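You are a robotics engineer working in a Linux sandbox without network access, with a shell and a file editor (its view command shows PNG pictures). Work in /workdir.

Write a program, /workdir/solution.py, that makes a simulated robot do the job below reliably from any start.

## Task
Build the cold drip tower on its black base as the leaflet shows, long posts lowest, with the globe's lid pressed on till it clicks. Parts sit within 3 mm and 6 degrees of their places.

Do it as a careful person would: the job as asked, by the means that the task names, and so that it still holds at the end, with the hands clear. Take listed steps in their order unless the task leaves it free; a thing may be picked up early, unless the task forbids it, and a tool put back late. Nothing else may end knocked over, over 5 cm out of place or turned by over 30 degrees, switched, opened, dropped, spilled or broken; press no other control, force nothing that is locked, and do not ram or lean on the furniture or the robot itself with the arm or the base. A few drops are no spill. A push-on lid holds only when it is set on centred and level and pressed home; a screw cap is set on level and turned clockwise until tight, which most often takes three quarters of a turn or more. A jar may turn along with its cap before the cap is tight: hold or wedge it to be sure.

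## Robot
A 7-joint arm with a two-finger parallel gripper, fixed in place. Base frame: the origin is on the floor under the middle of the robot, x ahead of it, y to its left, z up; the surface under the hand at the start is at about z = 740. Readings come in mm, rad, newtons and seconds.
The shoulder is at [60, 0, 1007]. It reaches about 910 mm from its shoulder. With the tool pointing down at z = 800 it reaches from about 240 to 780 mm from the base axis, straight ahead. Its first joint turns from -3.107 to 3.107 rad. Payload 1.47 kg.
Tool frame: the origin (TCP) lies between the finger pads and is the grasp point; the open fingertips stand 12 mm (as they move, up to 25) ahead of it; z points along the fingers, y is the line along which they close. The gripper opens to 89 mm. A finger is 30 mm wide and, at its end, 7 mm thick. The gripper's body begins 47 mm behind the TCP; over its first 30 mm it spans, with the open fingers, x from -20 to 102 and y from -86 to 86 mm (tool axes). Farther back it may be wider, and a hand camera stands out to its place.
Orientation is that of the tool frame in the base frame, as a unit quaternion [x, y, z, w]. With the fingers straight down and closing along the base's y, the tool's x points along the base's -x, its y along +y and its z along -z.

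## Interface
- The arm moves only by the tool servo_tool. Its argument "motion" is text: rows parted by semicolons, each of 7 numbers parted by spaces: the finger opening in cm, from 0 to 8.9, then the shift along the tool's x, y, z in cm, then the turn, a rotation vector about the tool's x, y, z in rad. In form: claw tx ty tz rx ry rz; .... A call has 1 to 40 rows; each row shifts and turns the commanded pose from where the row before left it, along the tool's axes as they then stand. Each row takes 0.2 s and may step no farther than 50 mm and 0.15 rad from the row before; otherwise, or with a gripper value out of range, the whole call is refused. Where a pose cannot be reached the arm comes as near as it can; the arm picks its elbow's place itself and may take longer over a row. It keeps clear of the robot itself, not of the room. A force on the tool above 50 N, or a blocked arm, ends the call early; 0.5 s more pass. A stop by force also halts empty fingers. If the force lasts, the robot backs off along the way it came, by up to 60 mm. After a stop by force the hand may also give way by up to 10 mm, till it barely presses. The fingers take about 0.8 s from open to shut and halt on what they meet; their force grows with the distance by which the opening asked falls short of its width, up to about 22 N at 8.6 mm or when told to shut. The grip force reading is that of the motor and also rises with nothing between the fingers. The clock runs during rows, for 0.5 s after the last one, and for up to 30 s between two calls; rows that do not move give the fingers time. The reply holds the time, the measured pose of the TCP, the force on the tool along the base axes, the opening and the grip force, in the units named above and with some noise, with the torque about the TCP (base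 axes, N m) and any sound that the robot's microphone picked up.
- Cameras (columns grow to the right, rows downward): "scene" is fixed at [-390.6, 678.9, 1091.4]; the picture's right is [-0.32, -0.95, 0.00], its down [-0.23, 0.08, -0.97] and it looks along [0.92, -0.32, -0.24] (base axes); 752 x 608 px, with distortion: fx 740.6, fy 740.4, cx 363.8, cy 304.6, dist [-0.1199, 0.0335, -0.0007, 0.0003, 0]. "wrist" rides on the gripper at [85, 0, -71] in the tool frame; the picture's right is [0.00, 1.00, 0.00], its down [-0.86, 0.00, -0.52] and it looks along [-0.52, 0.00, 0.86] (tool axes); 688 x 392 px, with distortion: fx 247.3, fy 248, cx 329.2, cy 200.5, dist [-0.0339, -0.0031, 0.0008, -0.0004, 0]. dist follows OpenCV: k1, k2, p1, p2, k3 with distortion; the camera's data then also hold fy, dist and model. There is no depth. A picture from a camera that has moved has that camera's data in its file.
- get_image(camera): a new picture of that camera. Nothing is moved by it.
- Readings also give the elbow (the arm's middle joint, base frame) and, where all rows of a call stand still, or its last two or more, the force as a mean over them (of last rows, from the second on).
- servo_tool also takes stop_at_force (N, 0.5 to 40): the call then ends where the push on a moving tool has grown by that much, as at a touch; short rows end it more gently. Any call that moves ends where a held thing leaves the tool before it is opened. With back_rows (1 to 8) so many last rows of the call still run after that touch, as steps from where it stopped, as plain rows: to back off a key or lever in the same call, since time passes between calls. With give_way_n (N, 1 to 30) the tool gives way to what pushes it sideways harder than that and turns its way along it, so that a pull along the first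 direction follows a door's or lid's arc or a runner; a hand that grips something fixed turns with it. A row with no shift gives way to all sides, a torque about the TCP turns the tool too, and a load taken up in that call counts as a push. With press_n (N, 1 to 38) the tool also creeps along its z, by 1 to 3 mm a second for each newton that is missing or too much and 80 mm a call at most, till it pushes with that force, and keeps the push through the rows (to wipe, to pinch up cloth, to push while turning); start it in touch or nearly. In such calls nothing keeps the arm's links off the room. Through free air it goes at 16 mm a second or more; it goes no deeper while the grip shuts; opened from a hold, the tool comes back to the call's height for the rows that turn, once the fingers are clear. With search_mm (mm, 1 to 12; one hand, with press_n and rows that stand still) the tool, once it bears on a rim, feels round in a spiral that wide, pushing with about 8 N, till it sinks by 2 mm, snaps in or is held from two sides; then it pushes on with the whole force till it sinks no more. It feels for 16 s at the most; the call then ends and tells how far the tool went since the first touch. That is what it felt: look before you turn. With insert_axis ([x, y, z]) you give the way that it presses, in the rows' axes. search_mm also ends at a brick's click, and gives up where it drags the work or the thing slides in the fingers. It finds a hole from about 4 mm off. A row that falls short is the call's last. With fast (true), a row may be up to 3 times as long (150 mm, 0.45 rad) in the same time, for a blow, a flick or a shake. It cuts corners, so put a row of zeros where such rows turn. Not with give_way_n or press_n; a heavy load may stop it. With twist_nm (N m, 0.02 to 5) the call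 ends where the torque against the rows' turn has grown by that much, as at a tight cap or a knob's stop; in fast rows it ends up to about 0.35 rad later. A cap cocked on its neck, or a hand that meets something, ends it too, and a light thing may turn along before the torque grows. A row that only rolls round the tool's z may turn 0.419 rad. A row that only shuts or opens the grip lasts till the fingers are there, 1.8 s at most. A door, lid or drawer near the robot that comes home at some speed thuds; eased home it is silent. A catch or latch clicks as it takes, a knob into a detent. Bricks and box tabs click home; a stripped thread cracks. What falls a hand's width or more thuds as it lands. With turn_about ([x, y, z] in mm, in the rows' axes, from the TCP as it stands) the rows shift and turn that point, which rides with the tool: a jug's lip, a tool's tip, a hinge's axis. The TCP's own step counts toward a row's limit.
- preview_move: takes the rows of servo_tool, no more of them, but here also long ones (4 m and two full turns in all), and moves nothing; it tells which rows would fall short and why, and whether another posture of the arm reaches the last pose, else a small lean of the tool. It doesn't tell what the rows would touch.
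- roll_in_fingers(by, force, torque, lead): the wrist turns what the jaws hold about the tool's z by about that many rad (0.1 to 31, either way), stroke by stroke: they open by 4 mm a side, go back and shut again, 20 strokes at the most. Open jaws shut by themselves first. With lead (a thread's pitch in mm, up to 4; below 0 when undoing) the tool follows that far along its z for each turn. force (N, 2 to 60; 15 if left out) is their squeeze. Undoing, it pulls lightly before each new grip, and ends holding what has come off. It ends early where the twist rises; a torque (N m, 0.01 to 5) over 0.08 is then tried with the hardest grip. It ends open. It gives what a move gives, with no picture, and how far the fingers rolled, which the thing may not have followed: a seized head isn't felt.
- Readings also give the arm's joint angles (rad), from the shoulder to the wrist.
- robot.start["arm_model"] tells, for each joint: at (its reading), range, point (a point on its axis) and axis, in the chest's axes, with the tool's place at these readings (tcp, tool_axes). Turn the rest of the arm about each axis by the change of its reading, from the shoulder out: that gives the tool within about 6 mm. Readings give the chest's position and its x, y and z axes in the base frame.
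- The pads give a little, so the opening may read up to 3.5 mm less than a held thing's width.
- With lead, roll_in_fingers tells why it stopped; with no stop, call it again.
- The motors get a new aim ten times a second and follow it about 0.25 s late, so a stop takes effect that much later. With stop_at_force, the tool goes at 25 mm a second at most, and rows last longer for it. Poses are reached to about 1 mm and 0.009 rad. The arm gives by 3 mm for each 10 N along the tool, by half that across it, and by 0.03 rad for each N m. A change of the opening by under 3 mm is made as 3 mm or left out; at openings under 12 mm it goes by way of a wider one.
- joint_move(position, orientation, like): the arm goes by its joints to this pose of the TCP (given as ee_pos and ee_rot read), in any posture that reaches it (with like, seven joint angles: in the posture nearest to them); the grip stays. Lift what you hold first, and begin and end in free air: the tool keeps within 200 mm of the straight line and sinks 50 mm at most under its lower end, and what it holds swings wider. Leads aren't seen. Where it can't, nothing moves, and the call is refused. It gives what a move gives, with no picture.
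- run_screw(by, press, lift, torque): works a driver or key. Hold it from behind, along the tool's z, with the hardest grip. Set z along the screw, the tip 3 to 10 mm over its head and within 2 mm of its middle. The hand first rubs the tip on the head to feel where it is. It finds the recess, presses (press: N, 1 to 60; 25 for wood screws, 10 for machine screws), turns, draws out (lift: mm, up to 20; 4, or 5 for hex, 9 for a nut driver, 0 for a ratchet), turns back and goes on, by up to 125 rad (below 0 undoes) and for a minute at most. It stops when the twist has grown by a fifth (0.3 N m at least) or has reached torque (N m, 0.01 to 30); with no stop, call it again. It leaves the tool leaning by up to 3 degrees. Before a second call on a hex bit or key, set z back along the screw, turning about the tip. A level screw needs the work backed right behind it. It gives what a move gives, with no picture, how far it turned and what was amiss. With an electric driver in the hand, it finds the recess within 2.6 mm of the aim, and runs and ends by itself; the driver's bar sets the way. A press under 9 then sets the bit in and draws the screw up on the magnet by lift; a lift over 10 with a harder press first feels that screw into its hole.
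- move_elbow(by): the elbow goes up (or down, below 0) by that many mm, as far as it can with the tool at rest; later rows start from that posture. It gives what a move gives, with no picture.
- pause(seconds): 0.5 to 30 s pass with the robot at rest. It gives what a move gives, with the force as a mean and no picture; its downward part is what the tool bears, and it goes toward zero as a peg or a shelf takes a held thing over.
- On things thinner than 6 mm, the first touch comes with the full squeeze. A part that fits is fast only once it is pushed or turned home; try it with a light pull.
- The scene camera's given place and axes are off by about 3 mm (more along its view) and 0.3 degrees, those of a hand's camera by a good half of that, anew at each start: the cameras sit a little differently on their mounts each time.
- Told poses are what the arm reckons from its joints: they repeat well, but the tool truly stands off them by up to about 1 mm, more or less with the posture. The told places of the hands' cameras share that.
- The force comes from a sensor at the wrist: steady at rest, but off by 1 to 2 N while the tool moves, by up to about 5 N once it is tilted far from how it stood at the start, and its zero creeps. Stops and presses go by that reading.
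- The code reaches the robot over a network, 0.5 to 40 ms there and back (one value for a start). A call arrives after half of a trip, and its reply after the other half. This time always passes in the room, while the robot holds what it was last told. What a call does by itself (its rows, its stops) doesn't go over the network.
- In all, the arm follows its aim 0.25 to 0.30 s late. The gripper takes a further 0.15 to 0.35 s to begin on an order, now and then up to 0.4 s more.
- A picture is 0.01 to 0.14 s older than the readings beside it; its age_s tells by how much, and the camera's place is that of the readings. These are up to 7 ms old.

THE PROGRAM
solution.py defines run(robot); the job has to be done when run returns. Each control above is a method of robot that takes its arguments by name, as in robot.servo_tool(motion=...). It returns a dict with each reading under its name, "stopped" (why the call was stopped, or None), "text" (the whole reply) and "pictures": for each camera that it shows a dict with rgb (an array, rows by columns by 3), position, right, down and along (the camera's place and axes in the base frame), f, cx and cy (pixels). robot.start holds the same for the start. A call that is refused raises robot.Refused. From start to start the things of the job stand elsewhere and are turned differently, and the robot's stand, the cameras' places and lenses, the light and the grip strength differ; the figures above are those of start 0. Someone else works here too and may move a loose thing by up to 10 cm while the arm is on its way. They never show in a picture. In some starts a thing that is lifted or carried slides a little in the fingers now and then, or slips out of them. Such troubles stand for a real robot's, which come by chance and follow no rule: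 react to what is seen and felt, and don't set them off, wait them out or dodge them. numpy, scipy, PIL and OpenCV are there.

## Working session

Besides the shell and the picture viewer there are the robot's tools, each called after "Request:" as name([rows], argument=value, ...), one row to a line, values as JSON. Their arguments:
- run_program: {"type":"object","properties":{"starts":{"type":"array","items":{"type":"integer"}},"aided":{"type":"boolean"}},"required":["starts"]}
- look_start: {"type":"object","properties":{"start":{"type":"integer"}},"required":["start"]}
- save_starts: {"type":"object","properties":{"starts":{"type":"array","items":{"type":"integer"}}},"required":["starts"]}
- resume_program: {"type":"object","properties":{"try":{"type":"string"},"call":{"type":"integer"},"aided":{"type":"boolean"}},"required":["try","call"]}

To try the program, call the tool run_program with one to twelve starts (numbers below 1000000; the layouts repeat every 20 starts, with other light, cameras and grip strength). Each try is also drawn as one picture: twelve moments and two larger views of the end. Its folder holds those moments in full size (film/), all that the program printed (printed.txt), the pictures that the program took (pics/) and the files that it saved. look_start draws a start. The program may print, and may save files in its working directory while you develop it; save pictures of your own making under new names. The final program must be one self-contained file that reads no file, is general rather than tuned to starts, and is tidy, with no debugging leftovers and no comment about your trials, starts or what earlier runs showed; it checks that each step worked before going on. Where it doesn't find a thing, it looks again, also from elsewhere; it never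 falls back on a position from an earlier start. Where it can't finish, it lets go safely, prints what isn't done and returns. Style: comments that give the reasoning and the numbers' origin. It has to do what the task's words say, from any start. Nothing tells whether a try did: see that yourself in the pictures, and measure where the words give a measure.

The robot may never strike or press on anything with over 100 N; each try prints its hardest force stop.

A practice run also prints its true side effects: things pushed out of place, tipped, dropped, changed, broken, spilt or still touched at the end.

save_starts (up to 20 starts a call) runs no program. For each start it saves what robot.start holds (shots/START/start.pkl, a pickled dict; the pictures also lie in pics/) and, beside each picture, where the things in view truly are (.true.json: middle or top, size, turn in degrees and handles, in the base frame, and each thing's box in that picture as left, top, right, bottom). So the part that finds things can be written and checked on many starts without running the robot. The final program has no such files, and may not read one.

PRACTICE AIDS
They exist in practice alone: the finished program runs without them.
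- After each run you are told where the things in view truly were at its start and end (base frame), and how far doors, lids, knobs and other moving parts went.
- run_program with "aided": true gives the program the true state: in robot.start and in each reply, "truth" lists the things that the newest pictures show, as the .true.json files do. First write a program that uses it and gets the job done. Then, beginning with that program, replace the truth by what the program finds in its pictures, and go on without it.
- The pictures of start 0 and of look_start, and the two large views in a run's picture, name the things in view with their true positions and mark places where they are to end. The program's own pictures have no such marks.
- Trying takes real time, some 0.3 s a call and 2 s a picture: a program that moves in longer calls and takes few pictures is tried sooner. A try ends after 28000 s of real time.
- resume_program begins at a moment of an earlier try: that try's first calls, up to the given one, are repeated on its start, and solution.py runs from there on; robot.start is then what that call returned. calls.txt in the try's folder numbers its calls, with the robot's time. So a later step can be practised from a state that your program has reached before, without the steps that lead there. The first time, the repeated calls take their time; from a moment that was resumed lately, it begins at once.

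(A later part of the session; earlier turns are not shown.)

Request:
run_program(starts=[0,2,3,4,5,11,12,13,14,17,18,19], aided=true)

```text
start 0: the program ran to its end; ended at 514 s after 278 calls; force stops 0; side effects: none; picture: runs/014_start0/film.png
truly, at the start (base frame, mm): tower base middle [493.0, 339.0, 754.0], turned 66.0 degrees; small carafe middle [784.0, 105.0, 777.0], turned -47.0 degrees; long post middle [114.0, 545.0, 809.0], turned -45.0 degrees; long post middle [156.0, 588.0, 809.0], turned -45.0 degrees; long post middle [199.0, 630.0, 809.0], turned -45.0 degrees; tower plate middle [223.0, 389.0, 746.0], turned 11.0 degrees; short post middle [156.0, 503.0, 791.0], turned -45.0 degrees; short post middle [199.0, 545.0, 791.0], turned -45.0 degrees; short post middle [241.0, 588.0, 791.0], turned -45.0 degrees; tower plate middle [381.0, 544.0, 746.0], turned -108.0 degrees; grounds cylinder middle [314.0, 227.0, 777.0], turned -146.0 degrees; filter disc middle [678.0, 7.0, 757.0], turned 58.0 degrees; drip spreader middle [716.0, 277.0, 748.0], turned -22.0 degrees; water globe middle [672.0, 167.0, 788.0], turned -107.0 degrees; drip valve rod middle [711.0, 67.0, 794.0], turned -45.0 degrees; globe lid middle [572.0, 18.0, 749.0], turned 157.0 degrees
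truly, at the end (base frame, mm): tower base middle [493.0, 339.0, 754.0], turned 66.0 degrees; small carafe middle [494.0, 340.0, 793.0], turned 19.0 degrees; long post middle [538.0, 370.0, 815.0], turned -90.0 degrees; long post middle [443.0, 362.0, 815.0], turned -70.0 degrees; long post middle [499.0, 283.0, 815.0], turned -110.0 degrees; tower plate middle [494.0, 339.0, 940.0], turned -54.0 degrees; short post middle [539.0, 371.0, 905.0], turned -90.0 degrees; short post middle [443.0, 362.0, 905.0], turned -130.0 degrees; short post middle [499.0, 283.0, 905.0], turned -40.0 degrees; tower plate middle [493.0, 339.0, 858.0], turned -174.0 degrees; grounds cylinder middle [493.0, 339.0, 873.0], turned -151.0 degrees; filter disc middle [493.0, 339.0, 884.0], turned 83.0 degrees; drip spreader middle [494.0, 338.0, 912.0], turned -7.0 degrees; water globe middle [494.0, 339.0, 973.0], turned -92.0 degrees; drip valve rod middle [494.0, 339.0, 1000.0], turned -20.0 degrees; globe lid middle [494.0, 339.0, 1023.0], turned -167.0 degrees
The tower is built.

start 2: the program ran to its end; ended at 735 s after 415 calls; force stops 0; side effects: none; picture: runs/014_start2/film.png
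truly, at the start (base frame, mm): tower base middle [492.0, 409.0, 754.0], turned -57.0 degrees; small carafe middle [805.0, 229.0, 777.0], turned -110.0 degrees; long post middle [149.0, 581.0, 809.0], turned -45.0 degrees; long post middle [192.0, 623.0, 809.0], turned -45.0 degrees; long post middle [234.0, 665.0, 809.0], turned -45.0 degrees; tower plate middle [268.0, 332.0, 746.0], turned 150.0 degrees; short post middle [192.0, 538.0, 791.0], turned -45.0 degrees; short post middle [234.0, 581.0, 791.0], turned -45.0 degrees; short post middle [276.0, 623.0, 791.0], turned -45.0 degrees; tower plate middle [420.0, 625.0, 746.0], turned -39.0 degrees; grounds cylinder middle [572.0, 23.0, 777.0], turned 97.0 degrees; filter disc middle [395.0, 234.0, 757.0], turned -120.0 degrees; drip spreader middle [710.0, 37.0, 748.0], turned 88.0 degrees; water globe middle [658.0, 160.0, 788.0], turned 97.0 degrees; drip valve rod middle [746.0, 103.0, 794.0], turned -45.0 degrees; globe lid middle [496.0, 110.0, 749.0], turned -124.0 degrees
truly, at the end (base frame, mm): tower base middle [492.0, 409.0, 754.0], turned -57.0 degrees; small carafe middle [492.0, 408.0, 793.0], turned -47.0 degrees; long post middle [538.0, 439.0, 816.0], turned -82.0 degrees; long post middle [443.0, 434.0, 815.0], turned -72.0 degrees; long post middle [495.0, 354.0, 816.0], turned -122.0 degrees; tower plate middle [492.0, 409.0, 940.0], turned -177.0 degrees; short post middle [495.0, 353.0, 905.0], turned -52.0 degrees; short post middle [538.0, 440.0, 905.0], turned -89.0 degrees; short post middle [443.0, 435.0, 905.0], turned -112.0 degrees; tower plate middle [492.0, 409.0, 858.0], turned -177.0 degrees; grounds cylinder middle [492.0, 409.0, 873.0], turned 148.0 degrees; filter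 disc middle [492.0, 410.0, 885.0], turned -107.0 degrees; drip spreader middle [493.0, 409.0, 912.0], turned 141.0 degrees; water globe middle [492.0, 409.0, 973.0], turned 130.0 degrees; drip valve rod middle [492.0, 409.0, 1000.0], turned -12.0 degrees; globe lid middle [492.0, 409.0, 1023.0], turned -151.0 degrees
Setback: the cylinder did not go into its place
Setback: the short post slipped out of the fingers while on the way
Setback: the fingers shut to 0 mm at the plate
The tower is built.

start 3: the program ran to its end; ended at 617 s after 321 calls; force stops 0; side effects: none; picture: runs/014_start3/film.png
truly, at the start (base frame, mm): tower base middle [408.0, 207.0, 754.0], turned -170.0 degrees; small carafe middle [792.0, 85.0, 777.0], turned 23.0 degrees; long post middle [149.0, 510.0, 809.0], turned -45.0 degrees; long post middle [192.0, 552.0, 809.0], turned -45.0 degrees; long post middle [234.0, 595.0, 809.0], turned -45.0 degrees; tower plate middle [291.0, 398.0, 746.0], turned 32.0 degrees; short post middle [192.0, 467.0, 791.0], turned -45.0 degrees; short post middle [234.0, 510.0, 791.0], turned -45.0 degrees; short post middle [276.0, 552.0, 791.0], turned -45.0 degrees; tower plate middle [482.0, 471.0, 746.0], turned 54.0 degrees; grounds cylinder middle [557.0, 295.0, 777.0], turned -103.0 degrees; filter disc middle [500.0, 74.0, 757.0], turned -117.0 degrees; drip spreader middle [588.0, -53.0, 748.0], turned 85.0 degrees; water globe middle [655.0, 54.0, 778.0], turned -31.0 degrees; drip valve rod middle [746.0, 32.0, 794.0], turned -45.0 degrees; globe lid middle [768.0, -24.0, 749.0], turned -120.0 degrees
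truly, at the end (base frame, mm): tower base middle [408.0, 207.0, 754.0], turned -170.0 degrees; small carafe middle [409.0, 207.0, 793.0], turned 3.0 degrees; long post middle [450.0, 243.0, 815.0], turned -95.0 degrees; long post middle [356.0, 226.0, 815.0], turned -105.0 degrees; long post middle [418.0, 153.0, 815.0], turned -105.0 degrees; tower plate middle [408.0, 207.0, 940.0], turned -50.0 degrees; short post middle [451.0, 243.0, 905.0], turned -85.0 degrees; short post middle [356.0, 226.0, 905.0], turned -115.0 degrees; short post middle [418.0, 153.0, 905.0], turned -43.0 degrees; tower plate middle [408.0, 207.0, 858.0], turned 70.0 degrees; grounds cylinder middle [408.0, 207.0, 873.0], turned -104.0 degrees; filter disc middle [408.0, 208.0, 884.0], turned -87.0 degrees; drip spreader middle [407.0, 207.0, 912.0], turned 125.0 degrees; water globe middle [408.0, 208.0, 973.0], turned 9.0 degrees; drip valve rod middle [377.0, 189.0, 1032.0], turned -48.0 degrees; globe lid middle [408.0, 208.0, 1023.0], turned -146.0 degrees
Setback: the rod slipped out of the fingers while lifting it
The tower is built.

start 4: the program ran to its end; ended at 647 s after 341 calls; force stops 0; side effects: none; picture: runs/014_start4/film.png
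truly, at the start (base frame, mm): tower base middle [534.0, 232.0, 754.0], turned -60.0 degrees; small carafe middle [823.0, -110.0, 777.0], turned 65.0 degrees; long post middle [184.0, 475.0, 809.0], turned -45.0 degrees; long post middle [227.0, 517.0, 809.0], turned -45.0 degrees; long post middle [269.0, 559.0, 809.0], turned -45.0 degrees; tower plate middle [362.0, 338.0, 746.0], turned -47.0 degrees; short post middle [227.0, 432.0, 791.0], turned -45.0 degrees; short post middle [269.0, 475.0, 791.0], turned -45.0 degrees; short post middle [312.0, 517.0, 791.0], turned -45.0 degrees; tower plate middle [511.0, 553.0, 746.0], turned 7.0 degrees; grounds cylinder middle [623.0, 121.0, 783.0], turned -45.0 degrees; filter disc middle [864.0, 5.0, 757.0], turned 174.0 degrees; drip spreader middle [457.0, 107.0, 748.0], turned -138.0 degrees; water globe middle [607.0, 405.0, 788.0], turned -76.0 degrees; drip valve rod middle [782.0, -3.0, 794.0], turned -45.0 degrees; globe lid middle [530.0, 19.0, 749.0], turned 156.0 degrees
truly, at the end (base frame, mm): tower base middle [534.0, 232.0, 754.0], turned -60.0 degrees; small carafe middle [535.0, 232.0, 793.0], turned 59.0 degrees; long post middle [582.0, 259.0, 815.0], turned -95.0 degrees; long post middle [486.0, 260.0, 816.0], turned -105.0 degrees; long post middle [534.0, 176.0, 815.0], turned -105.0 degrees; tower plate middle [535.0, 232.0, 940.0], turned -60.0 degrees; short post middle [583.0, 259.0, 905.0], turned -86.0 degrees; short post middle [486.0, 259.0, 905.0], turned -126.0 degrees; short post middle [534.0, 176.0, 905.0], turned -35.0 degrees; tower plate middle [534.0, 232.0, 858.0], turned -60.0 degrees; grounds cylinder middle [535.0, 232.0, 873.0], turned -6.0 degrees; filter disc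 middle [535.0, 232.0, 884.0], turned 170.0 degrees; drip spreader middle [534.0, 232.0, 912.0], turned -123.0 degrees; water globe middle [535.0, 232.0, 973.0], turned -65.0 degrees; drip valve rod middle [535.0, 232.0, 1001.0], turned -16.0 degrees; globe lid middle [535.0, 232.0, 1024.0], turned -174.0 degrees
Setback: while lifting it: stopped in row 4: the held thing left the tool; the commanded pose is now the measured one
Setback: the carafe slipped out of the fingers while on the way
The tower is built.

start 5: the program ran to its end; ended at 535 s after 293 calls; force stops 0; side effects: none; picture: runs/014_start5/film.png
truly, at the start (base frame, mm): tower base middle [565.0, 12.0, 754.0], turned 18.0 degrees; small carafe middle [425.0, -195.0, 777.0], turned -15.0 degrees; long post middle [416.0, 455.0, 809.0], turned -90.0 degrees; long post middle [476.0, 455.0, 809.0], turned -90.0 degrees; long post middle [536.0, 455.0, 809.0], turned -90.0 degrees; tower plate middle [433.0, 224.0, 746.0], turned -75.0 degrees; short post middle [416.0, 395.0, 791.0], turned -90.0 degrees; short post middle [476.0, 395.0, 791.0], turned -90.0 degrees; short post middle [536.0, 395.0, 791.0], turned -90.0 degrees; tower plate middle [667.0, 252.0, 746.0], turned -39.0 degrees; grounds cylinder middle [387.0, -297.0, 777.0], turned 42.0 degrees; filter disc middle [415.0, -44.0, 757.0], turned 44.0 degrees; drip spreader middle [605.0, -395.0, 748.0], turned -35.0 degrees; water globe middle [550.0, 209.0, 788.0], turned -119.0 degrees; drip valve rod middle [500.0, -305.0, 794.0], turned -90.0 degrees; globe lid middle [367.0, 40.0, 749.0], turned 174.0 degrees
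truly, at the end (base frame, mm): tower base middle [565.0, 12.0, 754.0], turned 18.0 degrees; small carafe middle [566.0, 12.0, 793.0], turned 13.0 degrees; long post middle [548.0, 65.0, 815.0], turned -132.0 degrees; long post middle [529.0, -29.0, 815.0], turned -162.0 degrees; long post middle [620.0, 1.0, 815.0], turned -132.0 degrees; tower plate middle [566.0, 13.0, 940.0], turned -101.0 degrees; short post middle [620.0, 2.0, 905.0], turned -142.0 degrees; short post middle [548.0, 65.0, 905.0], turned 179.0 degrees; short post middle [529.0, -29.0, 905.0], turned -101.0 degrees; tower plate middle [566.0, 13.0, 858.0], turned -101.0 degrees; grounds cylinder middle [565.0, 13.0, 873.0], turned 80.0 degrees; filter disc middle [566.0, 13.0, 884.0], turned 102.0 degrees; drip spreader middle [565.0, 13.0, 912.0], turned -17.0 degrees; water globe middle [565.0, 13.0, 973.0], turned -141.0 degrees; drip valve rod middle [565.0, 14.0, 1000.0], turned -62.0 degrees; globe lid middle [565.0, 13.0, 1023.0], turned 155.0 degrees
The tower is built.

start 11: the program ran to its end; ended at 679 s after 365 calls; force stops 0; side effects: none; picture: runs/014_start11/film.png
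truly, at the start (base frame, mm): tower base middle [376.0, 337.0, 754.0], turned 9.0 degrees; small carafe middle [585.0, 159.0, 777.0], turned 145.0 degrees; long post middle [114.0, 616.0, 809.0], turned -45.0 degrees; long post middle [156.0, 658.0, 809.0], turned -45.0 degrees; long post middle [199.0, 701.0, 809.0], turned -45.0 degrees; tower plate middle [215.0, 475.0, 746.0], turned -37.0 degrees; short post middle [156.0, 573.0, 791.0], turned -45.0 degrees; short post middle [199.0, 616.0, 791.0], turned -45.0 degrees; short post middle [241.0, 658.0, 791.0], turned -45.0 degrees; tower plate middle [494.0, 570.0, 746.0], turned 133.0 degrees; grounds cylinder middle [715.0, 261.0, 777.0], turned -17.0 degrees; filter disc middle [590.0, 388.0, 757.0], turned 5.0 degrees; drip spreader middle [715.0, 14.0, 748.0], turned -168.0 degrees; water globe middle [484.0, 505.0, 800.0], turned 86.0 degrees; drip valve rod middle [711.0, 138.0, 794.0], turned -45.0 degrees; globe lid middle [413.0, 150.0, 749.0], turned 145.0 degrees
truly, at the end (base frame, mm): tower base middle [376.0, 337.0, 754.0], turned 9.0 degrees; small carafe middle [376.0, 337.0, 793.0], turned -172.0 degrees; long post middle [367.0, 391.0, 815.0], turned -77.0 degrees; long post middle [333.0, 302.0, 815.0], turned -56.0 degrees; long post middle [427.0, 317.0, 816.0], turned -116.0 degrees; tower plate middle [376.0, 337.0, 940.0], turned -111.0 degrees; short post middle [368.0, 392.0, 905.0], turned -46.0 degrees; short post middle [332.0, 303.0, 905.0], turned -76.0 degrees; short post middle [428.0, 317.0, 905.0], turned -116.0 degrees; tower plate middle [376.0, 337.0, 858.0], turned 129.0 degrees; grounds cylinder middle [376.0, 336.0, 873.0], turned 12.0 degrees; filter disc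 middle [376.0, 336.0, 884.0], turned -83.0 degrees; drip spreader middle [376.0, 337.0, 912.0], turned -120.0 degrees; water globe middle [375.0, 338.0, 973.0], turned 85.0 degrees; drip valve rod middle [376.0, 338.0, 1000.0], turned -7.0 degrees; globe lid middle [375.0, 338.0, 1023.0], turned 173.0 degrees
Setback: the fingers shut to 0 mm at the carafe
Setback: the disc did not go into its place
Setback: there was nothing under the disc where it was to stand
The tower is built.

start 12: the program ran to its end; ended at 402 s after 212 calls; force stops 0; side effects: none; picture: runs/014_start12/film.png
truly, at the start (base frame, mm): tower base middle [421.0, 305.0, 754.0], turned 158.0 degrees; small carafe middle [535.0, 162.0, 777.0], turned -55.0 degrees; long post middle [149.0, 581.0, 809.0], turned -45.0 degrees; long post middle [192.0, 623.0, 809.0], turned -45.0 degrees; long post middle [234.0, 665.0, 809.0], turned -45.0 degrees; tower plate middle [300.0, 479.0, 746.0], turned 142.0 degrees; short post middle [192.0, 538.0, 791.0], turned -45.0 degrees; short post middle [234.0, 581.0, 791.0], turned -45.0 degrees; short post middle [276.0, 623.0, 791.0], turned -45.0 degrees; tower plate middle [511.0, 580.0, 746.0], turned -64.0 degrees; grounds cylinder middle [806.0, 19.0, 777.0], turned -77.0 degrees; filter disc middle [652.0, -10.0, 757.0], turned -146.0 degrees; drip spreader middle [625.0, 87.0, 748.0], turned -37.0 degrees; water globe middle [629.0, 82.0, 790.0], turned -141.0 degrees; drip valve rod middle [746.0, 103.0, 794.0], turned -45.0 degrees; globe lid middle [562.0, 19.0, 749.0], turned 138.0 degrees
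truly, at the end (base frame, mm): tower base middle [421.0, 305.0, 754.0], turned 158.0 degrees; small carafe middle [421.0, 305.0, 793.0], turned -37.0 degrees; long post middle [475.0, 313.0, 815.0], turned -86.0 degrees; long post middle [386.0, 348.0, 815.0], turned -86.0 degrees; long post middle [401.0, 254.0, 815.0], turned -107.0 degrees; tower plate middle [300.0, 479.0, 746.0], turned 142.0 degrees; short post middle [192.0, 538.0, 791.0], turned -45.0 degrees; short post middle [234.0, 581.0, 791.0], turned -45.0 degrees; short post middle [276.0, 623.0, 791.0], turned -45.0 degrees; tower plate middle [421.0, 305.0, 858.0], turned -82.0 degrees; grounds cylinder middle [422.0, 306.0, 873.0], turned -39.0 degrees; filter disc middle [422.0, 306.0, 884.0], turned -44.0 degrees; drip spreader middle [635.0, 68.0, 748.0], turned -57.0 degrees; water globe middle [638.0, 52.0, 791.0], turned -175.0 degrees; drip valve rod middle [746.0, 103.0, 794.0], turned -45.0 degrees; globe lid middle [562.0, 19.0, 749.0], turned 138.0 degrees
Setback: the fingers shut to 11 mm at the globe
Setback: there is no way to take the spreader
Setback: there is no way to take the spreader
Setback: there is no way to take the spreader
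Setback: there is no way to take the spreader
Setback: there is no way to take the spreader
Setback: there is no way to take the spreader
Setback: there is no way to take the spreader
Setback: there is no way to take the spreader
Setback: there is no way to take the spreader
Not done. Not on the tower: spreader, short post, short post, short post, plate, globe, lid, rod. The lid has not clicked.

start 13: the program ran to its end; ended at 643 s after 347 calls; force stops 0; side effects: none; picture: runs/014_start13/film.png
truly, at the start (base frame, mm): tower base middle [490.0, 271.0, 754.0], turned -45.0 degrees; small carafe middle [569.0, 51.0, 777.0], turned 15.0 degrees; long post middle [184.0, 475.0, 809.0], turned -45.0 degrees; long post middle [227.0, 517.0, 809.0], turned -45.0 degrees; long post middle [269.0, 559.0, 809.0], turned -45.0 degrees; tower plate middle [279.0, 209.0, 746.0], turned 49.0 degrees; short post middle [227.0, 432.0, 791.0], turned -45.0 degrees; short post middle [269.0, 475.0, 791.0], turned -45.0 degrees; short post middle [312.0, 517.0, 791.0], turned -45.0 degrees; tower plate middle [511.0, 605.0, 746.0], turned 20.0 degrees; grounds cylinder middle [796.0, 144.0, 768.0], turned 49.0 degrees; filter disc middle [612.0, -40.0, 757.0], turned 14.0 degrees; drip spreader middle [700.0, 16.0, 748.0], turned 174.0 degrees; water globe middle [353.0, 119.0, 788.0], turned -75.0 degrees; drip valve rod middle [782.0, -3.0, 794.0], turned -45.0 degrees; globe lid middle [655.0, 255.0, 749.0], turned -24.0 degrees
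truly, at the end (base frame, mm): tower base middle [490.0, 271.0, 754.0], turned -45.0 degrees; small carafe middle [490.0, 272.0, 793.0], turned 41.0 degrees; long post middle [529.0, 311.0, 815.0], turned -91.0 degrees; long post middle [436.0, 286.0, 816.0], turned -91.0 degrees; long post middle [504.0, 218.0, 815.0], turned -90.0 degrees; tower plate middle [489.0, 272.0, 940.0], turned 75.0 degrees; short post middle [529.0, 311.0, 905.0], turned -80.0 degrees; short post middle [436.0, 286.0, 905.0], turned -110.0 degrees; short post middle [504.0, 218.0, 905.0], turned -20.0 degrees; tower plate middle [489.0, 272.0, 858.0], turned -45.0 degrees; grounds cylinder middle [490.0, 272.0, 873.0], turned -17.0 degrees; filter disc middle [490.0, 272.0, 884.0], turned 50.0 degrees; drip spreader middle [490.0, 271.0, 912.0], turned -172.0 degrees; water globe middle [490.0, 273.0, 973.0], turned -60.0 degrees; drip valve rod middle [489.0, 273.0, 1000.0], turned -10.0 degrees; globe lid middle [490.0, 273.0, 1023.0], turned 50.0 degrees
Setback: while lifting it: stopped in row 4: the held thing left the tool; the commanded pose is now the measured one
Setback: the spreader slipped out of the fingers while on the way
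The tower is built.

start 14: the program ran to its end; ended at 525 s after 290 calls; force stops 0; side effects: none; picture: runs/014_start14/film.png
truly, at the start (base frame, mm): tower base middle [433.0, 285.0, 754.0], turned -40.0 degrees; small carafe middle [668.0, 174.0, 777.0], turned 52.0 degrees; long post middle [114.0, 545.0, 809.0], turned -45.0 degrees; long post middle [156.0, 588.0, 809.0], turned -45.0 degrees; long post middle [199.0, 630.0, 809.0], turned -45.0 degrees; tower plate middle [221.0, 389.0, 746.0], turned 34.0 degrees; short post middle [156.0, 503.0, 791.0], turned -45.0 degrees; short post middle [199.0, 545.0, 791.0], turned -45.0 degrees; short post middle [241.0, 588.0, 791.0], turned -45.0 degrees; tower plate middle [460.0, 514.0, 746.0], turned -46.0 degrees; grounds cylinder middle [812.0, 181.0, 777.0], turned 152.0 degrees; filter disc middle [393.0, 72.0, 757.0], turned -45.0 degrees; drip spreader middle [593.0, -8.0, 748.0], turned -163.0 degrees; water globe middle [616.0, 255.0, 801.0], turned -45.0 degrees; drip valve rod middle [711.0, 67.0, 794.0], turned -45.0 degrees; globe lid middle [510.0, 96.0, 749.0], turned -154.0 degrees
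truly, at the end (base frame, mm): tower base middle [433.0, 285.0, 754.0], turned -40.0 degrees; small carafe middle [433.0, 286.0, 793.0], turned 91.0 degrees; long post middle [468.0, 327.0, 815.0], turned -85.0 degrees; long post middle [379.0, 295.0, 815.0], turned -55.0 degrees; long post middle [452.0, 233.0, 815.0], turned -105.0 degrees; tower plate middle [433.0, 285.0, 940.0], turned -40.0 degrees; short post middle [468.0, 327.0, 905.0], turned -85.0 degrees; short post middle [379.0, 295.0, 905.0], turned -115.0 degrees; short post middle [452.0, 233.0, 905.0], turned -25.0 degrees; tower plate middle [433.0, 285.0, 858.0], turned -40.0 degrees; grounds cylinder middle [433.0, 285.0, 873.0], turned 153.0 degrees; filter disc middle [434.0, 285.0, 884.0], turned -15.0 degrees; drip spreader middle [433.0, 284.0, 912.0], turned -102.0 degrees; water globe middle [433.0, 285.0, 973.0], turned -35.0 degrees; drip valve rod middle [432.0, 285.0, 1000.0], turned -15.0 degrees; globe lid middle [433.0, 285.0, 1023.0], turned -134.0 degrees
The tower is built.

start 17: the program ran to its end; ended at 778 s after 450 calls; force stops 0; side effects: none; picture: runs/014_start17/film.png
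truly, at the start (base frame, mm): tower base middle [538.0, 377.0, 754.0], turned -122.0 degrees; small carafe middle [833.0, 30.0, 777.0], turned 52.0 degrees; long post middle [184.0, 545.0, 809.0], turned -45.0 degrees; long post middle [227.0, 588.0, 809.0], turned -45.0 degrees; long post middle [269.0, 630.0, 809.0], turned -45.0 degrees; tower plate middle [310.0, 326.0, 746.0], turned -32.0 degrees; short post middle [227.0, 503.0, 791.0], turned -45.0 degrees; short post middle [269.0, 545.0, 791.0], turned -45.0 degrees; short post middle [312.0, 588.0, 791.0], turned -45.0 degrees; tower plate middle [453.0, 576.0, 746.0], turned -35.0 degrees; grounds cylinder middle [424.0, 219.0, 777.0], turned -9.0 degrees; filter disc middle [634.0, -41.0, 757.0], turned 65.0 degrees; drip spreader middle [719.0, 180.0, 748.0], turned 8.0 degrees; water globe middle [771.0, 327.0, 778.0], turned 147.0 degrees; drip valve rod middle [782.0, 67.0, 794.0], turned -45.0 degrees; globe lid middle [542.0, 124.0, 749.0], turned 131.0 degrees
truly, at the end (base frame, mm): tower base middle [538.0, 377.0, 754.0], turned -122.0 degrees; small carafe middle [537.0, 377.0, 793.0], turned 130.0 degrees; long post middle [540.0, 433.0, 815.0], turned -77.0 degrees; long post middle [489.0, 351.0, 815.0], turned -77.0 degrees; long post middle [585.0, 348.0, 815.0], turned -57.0 degrees; tower plate middle [538.0, 378.0, 940.0], turned -2.0 degrees; short post middle [585.0, 348.0, 905.0], turned -118.0 degrees; short post middle [540.0, 433.0, 905.0], turned -47.0 degrees; short post middle [489.0, 352.0, 905.0], turned -77.0 degrees; tower plate middle [538.0, 377.0, 858.0], turned -122.0 degrees; grounds cylinder middle [537.0, 378.0, 873.0], turned 20.0 degrees; filter disc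 middle [537.0, 378.0, 884.0], turned 104.0 degrees; drip spreader middle [537.0, 378.0, 912.0], turned 76.0 degrees; water globe middle [539.0, 378.0, 973.0], turned 104.0 degrees; drip valve rod middle [538.0, 377.0, 1001.0], turned -17.0 degrees; globe lid middle [539.0, 378.0, 1024.0], turned 109.0 degrees
Setback: the globe did not go into its place
The tower is built.

start 18: the program ran to its end; ended at 747 s after 439 calls; force stops 0; side effects: none; picture: runs/014_start18/film.png
truly, at the start (base frame, mm): tower base middle [608.0, 215.0, 754.0], turned 80.0 degrees; small carafe middle [760.0, -18.0, 777.0], turned 138.0 degrees; long post middle [255.0, 404.0, 809.0], turned -45.0 degrees; long post middle [298.0, 446.0, 809.0], turned -45.0 degrees; long post middle [340.0, 489.0, 809.0], turned -45.0 degrees; tower plate middle [423.0, 321.0, 746.0], turned -131.0 degrees; short post middle [298.0, 361.0, 791.0], turned -45.0 degrees; short post middle [340.0, 404.0, 791.0], turned -45.0 degrees; short post middle [382.0, 446.0, 791.0], turned -45.0 degrees; tower plate middle [565.0, 503.0, 746.0], turned 36.0 degrees; grounds cylinder middle [907.0, -163.0, 777.0], turned 30.0 degrees; filter disc middle [703.0, -136.0, 757.0], turned 105.0 degrees; drip spreader middle [651.0, -206.0, 748.0], turned -170.0 degrees; water globe middle [757.0, 114.0, 801.0], turned -45.0 degrees; drip valve rod middle [852.0, -74.0, 794.0], turned -45.0 degrees; globe lid middle [481.0, 112.0, 749.0], turned -172.0 degrees
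truly, at the end (base frame, mm): tower base middle [608.0, 215.0, 754.0], turned 80.0 degrees; small carafe middle [608.0, 215.0, 793.0], turned 148.0 degrees; long post middle [643.0, 258.0, 815.0], turned -85.0 degrees; long post middle [554.0, 225.0, 815.0], turned -85.0 degrees; long post middle [627.0, 163.0, 815.0], turned -85.0 degrees; tower plate middle [608.0, 216.0, 940.0], turned -160.0 degrees; short post middle [627.0, 163.0, 905.0], turned -155.0 degrees; short post middle [644.0, 258.0, 905.0], turned -75.0 degrees; short post middle [553.0, 225.0, 905.0], turned -86.0 degrees; tower plate middle [608.0, 215.0, 858.0], turned -40.0 degrees; grounds cylinder middle [609.0, 215.0, 873.0], turned 91.0 degrees; filter disc middle [610.0, 215.0, 884.0], turned 125.0 degrees; drip spreader middle [610.0, 215.0, 912.0], turned -140.0 degrees; water globe middle [607.0, 216.0, 973.0], turned -64.0 degrees; drip valve rod middle [608.0, 215.0, 1000.0], turned -15.0 degrees; globe lid middle [607.0, 216.0, 1023.0], turned 129.0 degrees
Setback: the short post was not where it had been seen
Setback: the globe did not go into its place
The tower is built.

start 19: the program ran to its end; ended at 556 s after 314 calls; force stops 0; side effects: none; picture: runs/014_start19/film.png
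truly, at the start (base frame, mm): tower base middle [440.0, 119.0, 754.0], turned -53.0 degrees; small carafe middle [612.0, -33.0, 777.0], turned -59.0 degrees; long post middle [184.0, 475.0, 809.0], turned -45.0 degrees; long post middle [227.0, 517.0, 809.0], turned -45.0 degrees; long post middle [269.0, 559.0, 809.0], turned -45.0 degrees; tower plate middle [302.0, 282.0, 746.0], turned -116.0 degrees; short post middle [227.0, 432.0, 791.0], turned -45.0 degrees; short post middle [269.0, 475.0, 791.0], turned -45.0 degrees; short post middle [312.0, 517.0, 791.0], turned -45.0 degrees; tower plate middle [498.0, 483.0, 746.0], turned 131.0 degrees; grounds cylinder middle [666.0, 61.0, 777.0], turned 25.0 degrees; filter disc middle [564.0, 43.0, 757.0], turned 160.0 degrees; drip spreader middle [506.0, 269.0, 748.0], turned -124.0 degrees; water globe middle [840.0, -44.0, 788.0], turned 63.0 degrees; drip valve rod middle [782.0, -3.0, 794.0], turned -45.0 degrees; globe lid middle [608.0, 317.0, 749.0], turned -107.0 degrees
truly, at the end (base frame, mm): tower base middle [440.0, 119.0, 754.0], turned -53.0 degrees; small carafe middle [440.0, 119.0, 793.0], turned -41.0 degrees; long post middle [484.0, 152.0, 815.0], turned -108.0 degrees; long post middle [389.0, 140.0, 815.0], turned -98.0 degrees; long post middle [447.0, 64.0, 815.0], turned -112.0 degrees; tower plate middle [440.0, 119.0, 940.0], turned -173.0 degrees; short post middle [484.0, 152.0, 905.0], turned -98.0 degrees; short post middle [390.0, 141.0, 905.0], turned -118.0 degrees; short post middle [447.0, 63.0, 905.0], turned -28.0 degrees; tower plate middle [440.0, 119.0, 858.0], turned 67.0 degrees; grounds cylinder middle [439.0, 119.0, 873.0], turned 31.0 degrees; filter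 disc middle [439.0, 120.0, 884.0], turned 172.0 degrees; drip spreader middle [440.0, 119.0, 912.0], turned -137.0 degrees; water globe middle [440.0, 119.0, 973.0], turned 80.0 degrees; drip valve rod middle [439.0, 119.0, 1000.0], turned -28.0 degrees; globe lid middle [440.0, 119.0, 1023.0], turned -99.0 degrees
The tower is built.
```

```bash
cd /workdir; tail -32 runs/014_start3/log.txt | cut -c1-230; echo; head -45 runs/014_start12/log.txt | cut -c1-200
```

```text
  252 placed globe there 0.48 ERR[-2.5 -0.3  0. ] tilt 0/0 TRIAL ERR[-2.4 -0.1  0. ] tilt 0/0
252 plan lid cost 1.80 polar [705.9  -0.  769.7   0.2  -0.2   0.9] opening 65.70 aside None cam [-0.4  1.3 -1.8] t 467.40 cpu 43.66
  254 seen lid there 0.71 ERR[-1.6  0.   0. ] tilt 0/0
  257 gripped lid  F[-0.1 -0.1  0.2] w52.0
  259 hold lid slide 0.00 swing 0.00 there 0.60 ERR[-1.4 -0.7 -0.3] tilt 0/0 TRIAL ERR[-1.4 -0.7 -0.3] tilt 0/0
  261 hold lid slide 0.00 swing 0.00 there 0.61 ERR[-0.9 -0.9  0.7] tilt 0/0 TRIAL ERR[-0.9 -0.9  0.7] tilt 0/0
  261 tower plate support 0.58 moved [ 0.3 -0.5  0. ] ERR[-1.5 -0.3  0. ] tilt 0/0 yaw 0.1 TRIAL ERR[-1.2 -0.8  0. ] tilt 0/0 yaw 0.2
  266 touch lid left [0.2 0.4 0.4] F[ 0.7 -0.4  0.9] w51.6
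  269 placed lid there 0.65 ERR[-1.1 -0.6  0. ] tilt 0/0 TRIAL ERR[-1.1 -0.6  0. ] tilt 0/0
    HEARD 273 snap
  273 press lid left [ 0.7  0.3 -1.5] F[-0.2 -0.7  0.9] w0.0
274 plan rod cost 1.05 polar [683.6   0.  855.8  -0.   -0.1  -0. ] opening 38.00 aside None cam [ 0.4  1.3 -1.8] t 511.30 cpu 45.10
  276 seen rod there 0.61 ERR[-1.1 -1.1  0. ] tilt 0/1
  282 gripped rod  F[ 0.3 -0.2  0.4] w17.9
    HEARD 283 thud
    STOP 283 stopped in row 9: the held thing left the tool; the commanded pose is now the measured one
!! Setback: the rod slipped out of the fingers while lifting it
  291 found rod score 0.40 at [825.8 121.9 746.6] ERR[45.8 27.9  0.6] tilt 86/85
  297 tower plate support 0.47 moved [ 0.3 -0.7  0. ] ERR[-1.2  0.2  0. ] tilt 0/0 yaw 0.2 TRIAL ERR[-0.9 -0.5  0. ] tilt 0/0 yaw 0.2
  297 checked lid seated 0.71 astray 0.71 ERR[-0.8 -1.3  0. ] tilt 0/0 TRIAL ERR[-0.6 -1.1 -0.3] tilt 2/0
297 plan rod cost 5.15 polar [725.7   0.2 772.8  -0.4  -0.4  -0.4] opening 32.00 aside None cam [ 0.4  1.3 -1.8] t 559.20 cpu 46.69
  299 seen rod there 0.42 ERR[45.8 27.8  0.8] tilt 86/85
  302 gripped rod  F[ 0.5 -0.2  0.4] w16.4
  304 hold rod slide 0.00 swing -15.00 there 0.32 ERR[42.8 28.4 -2. ] tilt 86/90 TRIAL ERR[ 39.8  27.2 -12.6] tilt 71/90
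  306 hold rod slide 0.00 swing -6.00 there 0.35 ERR[ 34.   17.9 -33.5] tilt 0/80 TRIAL ERR[ 31.4  21.2 -33.5] tilt 6/80
  306 tower plate support 0.66 moved [ 1.7 -0.6  0. ] ERR[-0.9 -0.5  0. ] tilt 0/0 yaw 0.2 TRIAL ERR[ 0.7 -1.1  0. ] tilt 0/0 yaw 0.2
  311 touch rod left [ 0.2 -0.   1.1] F[-0.2 -0.5  0.8] w16.4
  314 placed rod there 0.34 ERR[ 31.8  17.2 -31. ] tilt 0/76 TRIAL ERR[ 32.8  18.  -31. ] tilt 0/76
  320 tower plate support 0.45 moved [-2.   1.2  0. ] ERR[ 0.7 -1.1  0. ] tilt 0/0 yaw 0.2 TRIAL ERR[-1.3  0.1  0. ] tilt 0/0 yaw 0.2
  320 checked rod seated 0.24 astray 0.35 ERR[ 29.8  18.4 -31. ] tilt 0/76 TRIAL ERR[ 31.5  20.1 -31.3] tilt 1/76
!! The tower is built.
real time 1234 cpu 48

  29 found long post score 0.75 at [233.9 665.3 809.5] ERR[-0.1  0.3  0.5] tilt 0/0
  29 found short post score 0.72 at [276.1 623.2 791. ] ERR[0.1 0.2 0. ] tilt 0/0
  29 found long post score 0.72 at [191.5 622.8 809.5] ERR[-0.5 -0.2  0.5] tilt 0/0
  29 found short post score 0.72 at [191.7 537.8 791. ] ERR[-0.3 -0.2  0. ] tilt 0/0
  29 found long post score 0.70 at [149.2 580.4 809.5] ERR[ 0.2 -0.6  0.5] tilt 0/0
  29 found short post score 0.68 at [234.  580.5 791. ] ERR[-0.  -0.5  0. ] tilt 0/0
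  29 found rod score 0.45 at [746.1 102.4 794. ] ERR[ 0.1 -0.6  0. ] tilt 0/1
  29 found lid score 0.74 at [562.  19. 749.] ERR[-0. -0.  0.] tilt 0/0
  29 found disc score 0.52 at [652.9 -10.  757.5] ERR[ 0.9 -0.   0.5] tilt 0/0
  29 found carafe score 0.65 at [535.2 162.2 777. ] ERR[0.2 0.2 0. ] tilt 0/0
  29 found cylinder score 0.57 at [807.4  19.  777. ] ERR[ 1.4 -0.   0. ] tilt 0/0
  29 found globe score 0.53 at [629.6  82.1 787.8] ERR[ 0.6  0.1 -2.2] tilt 6/28
  37 found globe score 0.45 at [628.8  82.8 788.9] ERR[-0.2  0.8 -1.1] tilt 7/28
37 plan globe cost 0.32 polar [580.8   0.1 843.   -0.   -0.   -0.1] opening 67.30 aside [588.  226.9 753. ] cam [ 0.2  0.7 -3.8] t 85.30 cpu 18.05
  39 seen globe there 0.37 ERR[-0.   0.9 -0.9] tilt 8/28
    STOP 42 stopped in row 2: the held thing left the tool; the commanded pose is now the measured one
  52 found globe score 0.41 at [639.2  51.7 791.3] ERR[ 1.2 -0.3  0.3] tilt 0/25
!! Setback: the fingers shut to 11 mm at the globe
  76 found short post score 0.71 at [233.8 580.6 791. ] ERR[-0.2 -0.4  0. ] tilt 0/0
  76 found spreader score 0.36 at [635.4  68.7 748. ] ERR[0.4 0.7 0. ] tilt 0/0
76 plan carafe cost 0.34 polar [501.    0.3 820.9   0.   -0.1   0. ] opening 63.60 aside None cam [ 0.2  0.7 -3.8] t 162.70 cpu 29.71
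  78 seen carafe there 0.58 ERR[ 0.1 -0.2  0. ] tilt 0/0
  81 gripped carafe  F[0.4 0.  0. ] w43.6
  83 hold carafe slide 0.00 swing 0.00 there 0.54 ERR[-1.  -0.1 -0.2] tilt 0/0 TRIAL ERR[-1.  -0.1 -0.2] tilt 0/0
  85 hold carafe slide 0.00 swing 0.00 there 0.55 ERR[-0.1  0.3  0.8] tilt 0/0 TRIAL ERR[-0.1  0.3  0.8] tilt 0/0
  85 tower base support 0.74 moved [-0.3  0.7  0. ] ERR[-0.3 -0.5  0. ] tilt 0/0 yaw 0.6 TRIAL ERR[-0.6  0.2  0. ] tilt 0/0 yaw 0.6
  87 touch carafe left [0.1 0.4 0.3] F[ 0.2  0.1 -0.1] w43.6
  90 placed carafe there 0.45 ERR[-0.6  0.2  0. ] tilt 0/0 TRIAL ERR[-0.5  0.4  0. ] tilt 0/0
90 plan long post cost 0.40 polar [587.2   1.4 843.3   0.    0.   -0. ] opening 38.00 aside None cam [-0.7  0.7 -3.8] t 193.40 cpu 30.78
  92 seen long post there 0.78 ERR[ 0.1 -0.8  0.5] tilt 0/0
  95 gripped long post  F[0.  0.4 0.2] w17.6
  97 hold long post slide 0.00 swing 0.00 there 0.78 ERR[-0.6 -0.  -0.4] tilt 0/0 TRIAL ERR[-0.6 -0.  -0.4] tilt 0/0
  99 hold long post slide 0.00 swing 0.00 there 0.76 ERR[-0.8 -0.1 -0.2] tilt 0/0 TRIAL ERR[-0.8 -0.1 -0.2] tilt 0/0
  99 tower base support 0.70 moved [-0.5 -0.1  0. ] ERR[-0.6  0.2  0. ] tilt 0/0 yaw 0.6 TRIAL ERR[-1.1  0.1  0. ] tilt 0/0 yaw 0.6
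  104 touch long post left [-0.3  0.2 -0. ] F[0.3 0.2 0.3] w17.6
  107 placed long post there 0.73 ERR[0.2 0.5 0.5] tilt 0/0 TRIAL ERR[-0.1  0.2  0.5] tilt 0/0
107 plan long post cost 0.35 polar [635.8   1.4 843.3   0.   -0.1   0. ] opening 38.00 aside None cam [-0.7  0.7 -3.8] t 221.30 cpu 32.05
  109 seen long post there 0.70 ERR[-0.7 -0.3  0.5] tilt 0/0
  112 gripped long post  F[0.3 0.6 0.4] w17.6
  114 hold long post slide 0.00 swing 0.00 there 0.72 ERR[-0.1 -0.2  0.1] tilt 0/0 TRIAL ERR[-0.1 -0.2  0.1] tilt 0/0
  116 hold long post slide 0.00 swing 0.00 there 0.74 ERR[-0.6 -0.6  0.4] tilt 0/1 TRIAL ERR[-0.6 -0.6  0.4] tilt 0/1
  116 tower base support 0.78 moved [ 0.6 -0.3  0. ] ERR[-1.1  0.1  0. ] tilt 0/0 yaw 0.6 TRIAL ERR[-0.5 -0.2  0. ] tilt 0/0 yaw 0.6
  120 touch long post left [ 0.  -0.5  8.8] F[ 0.3 -0.3 -0.4] w17.6
  126 touch long post left [-0.2 -1.2 10.8] F[ 0.   0.3 -0.6] w17.6
  132 touch long post left [ 0.9 -0.7  8.9] F[ 1.   0.3 -0.7] w17.6
```

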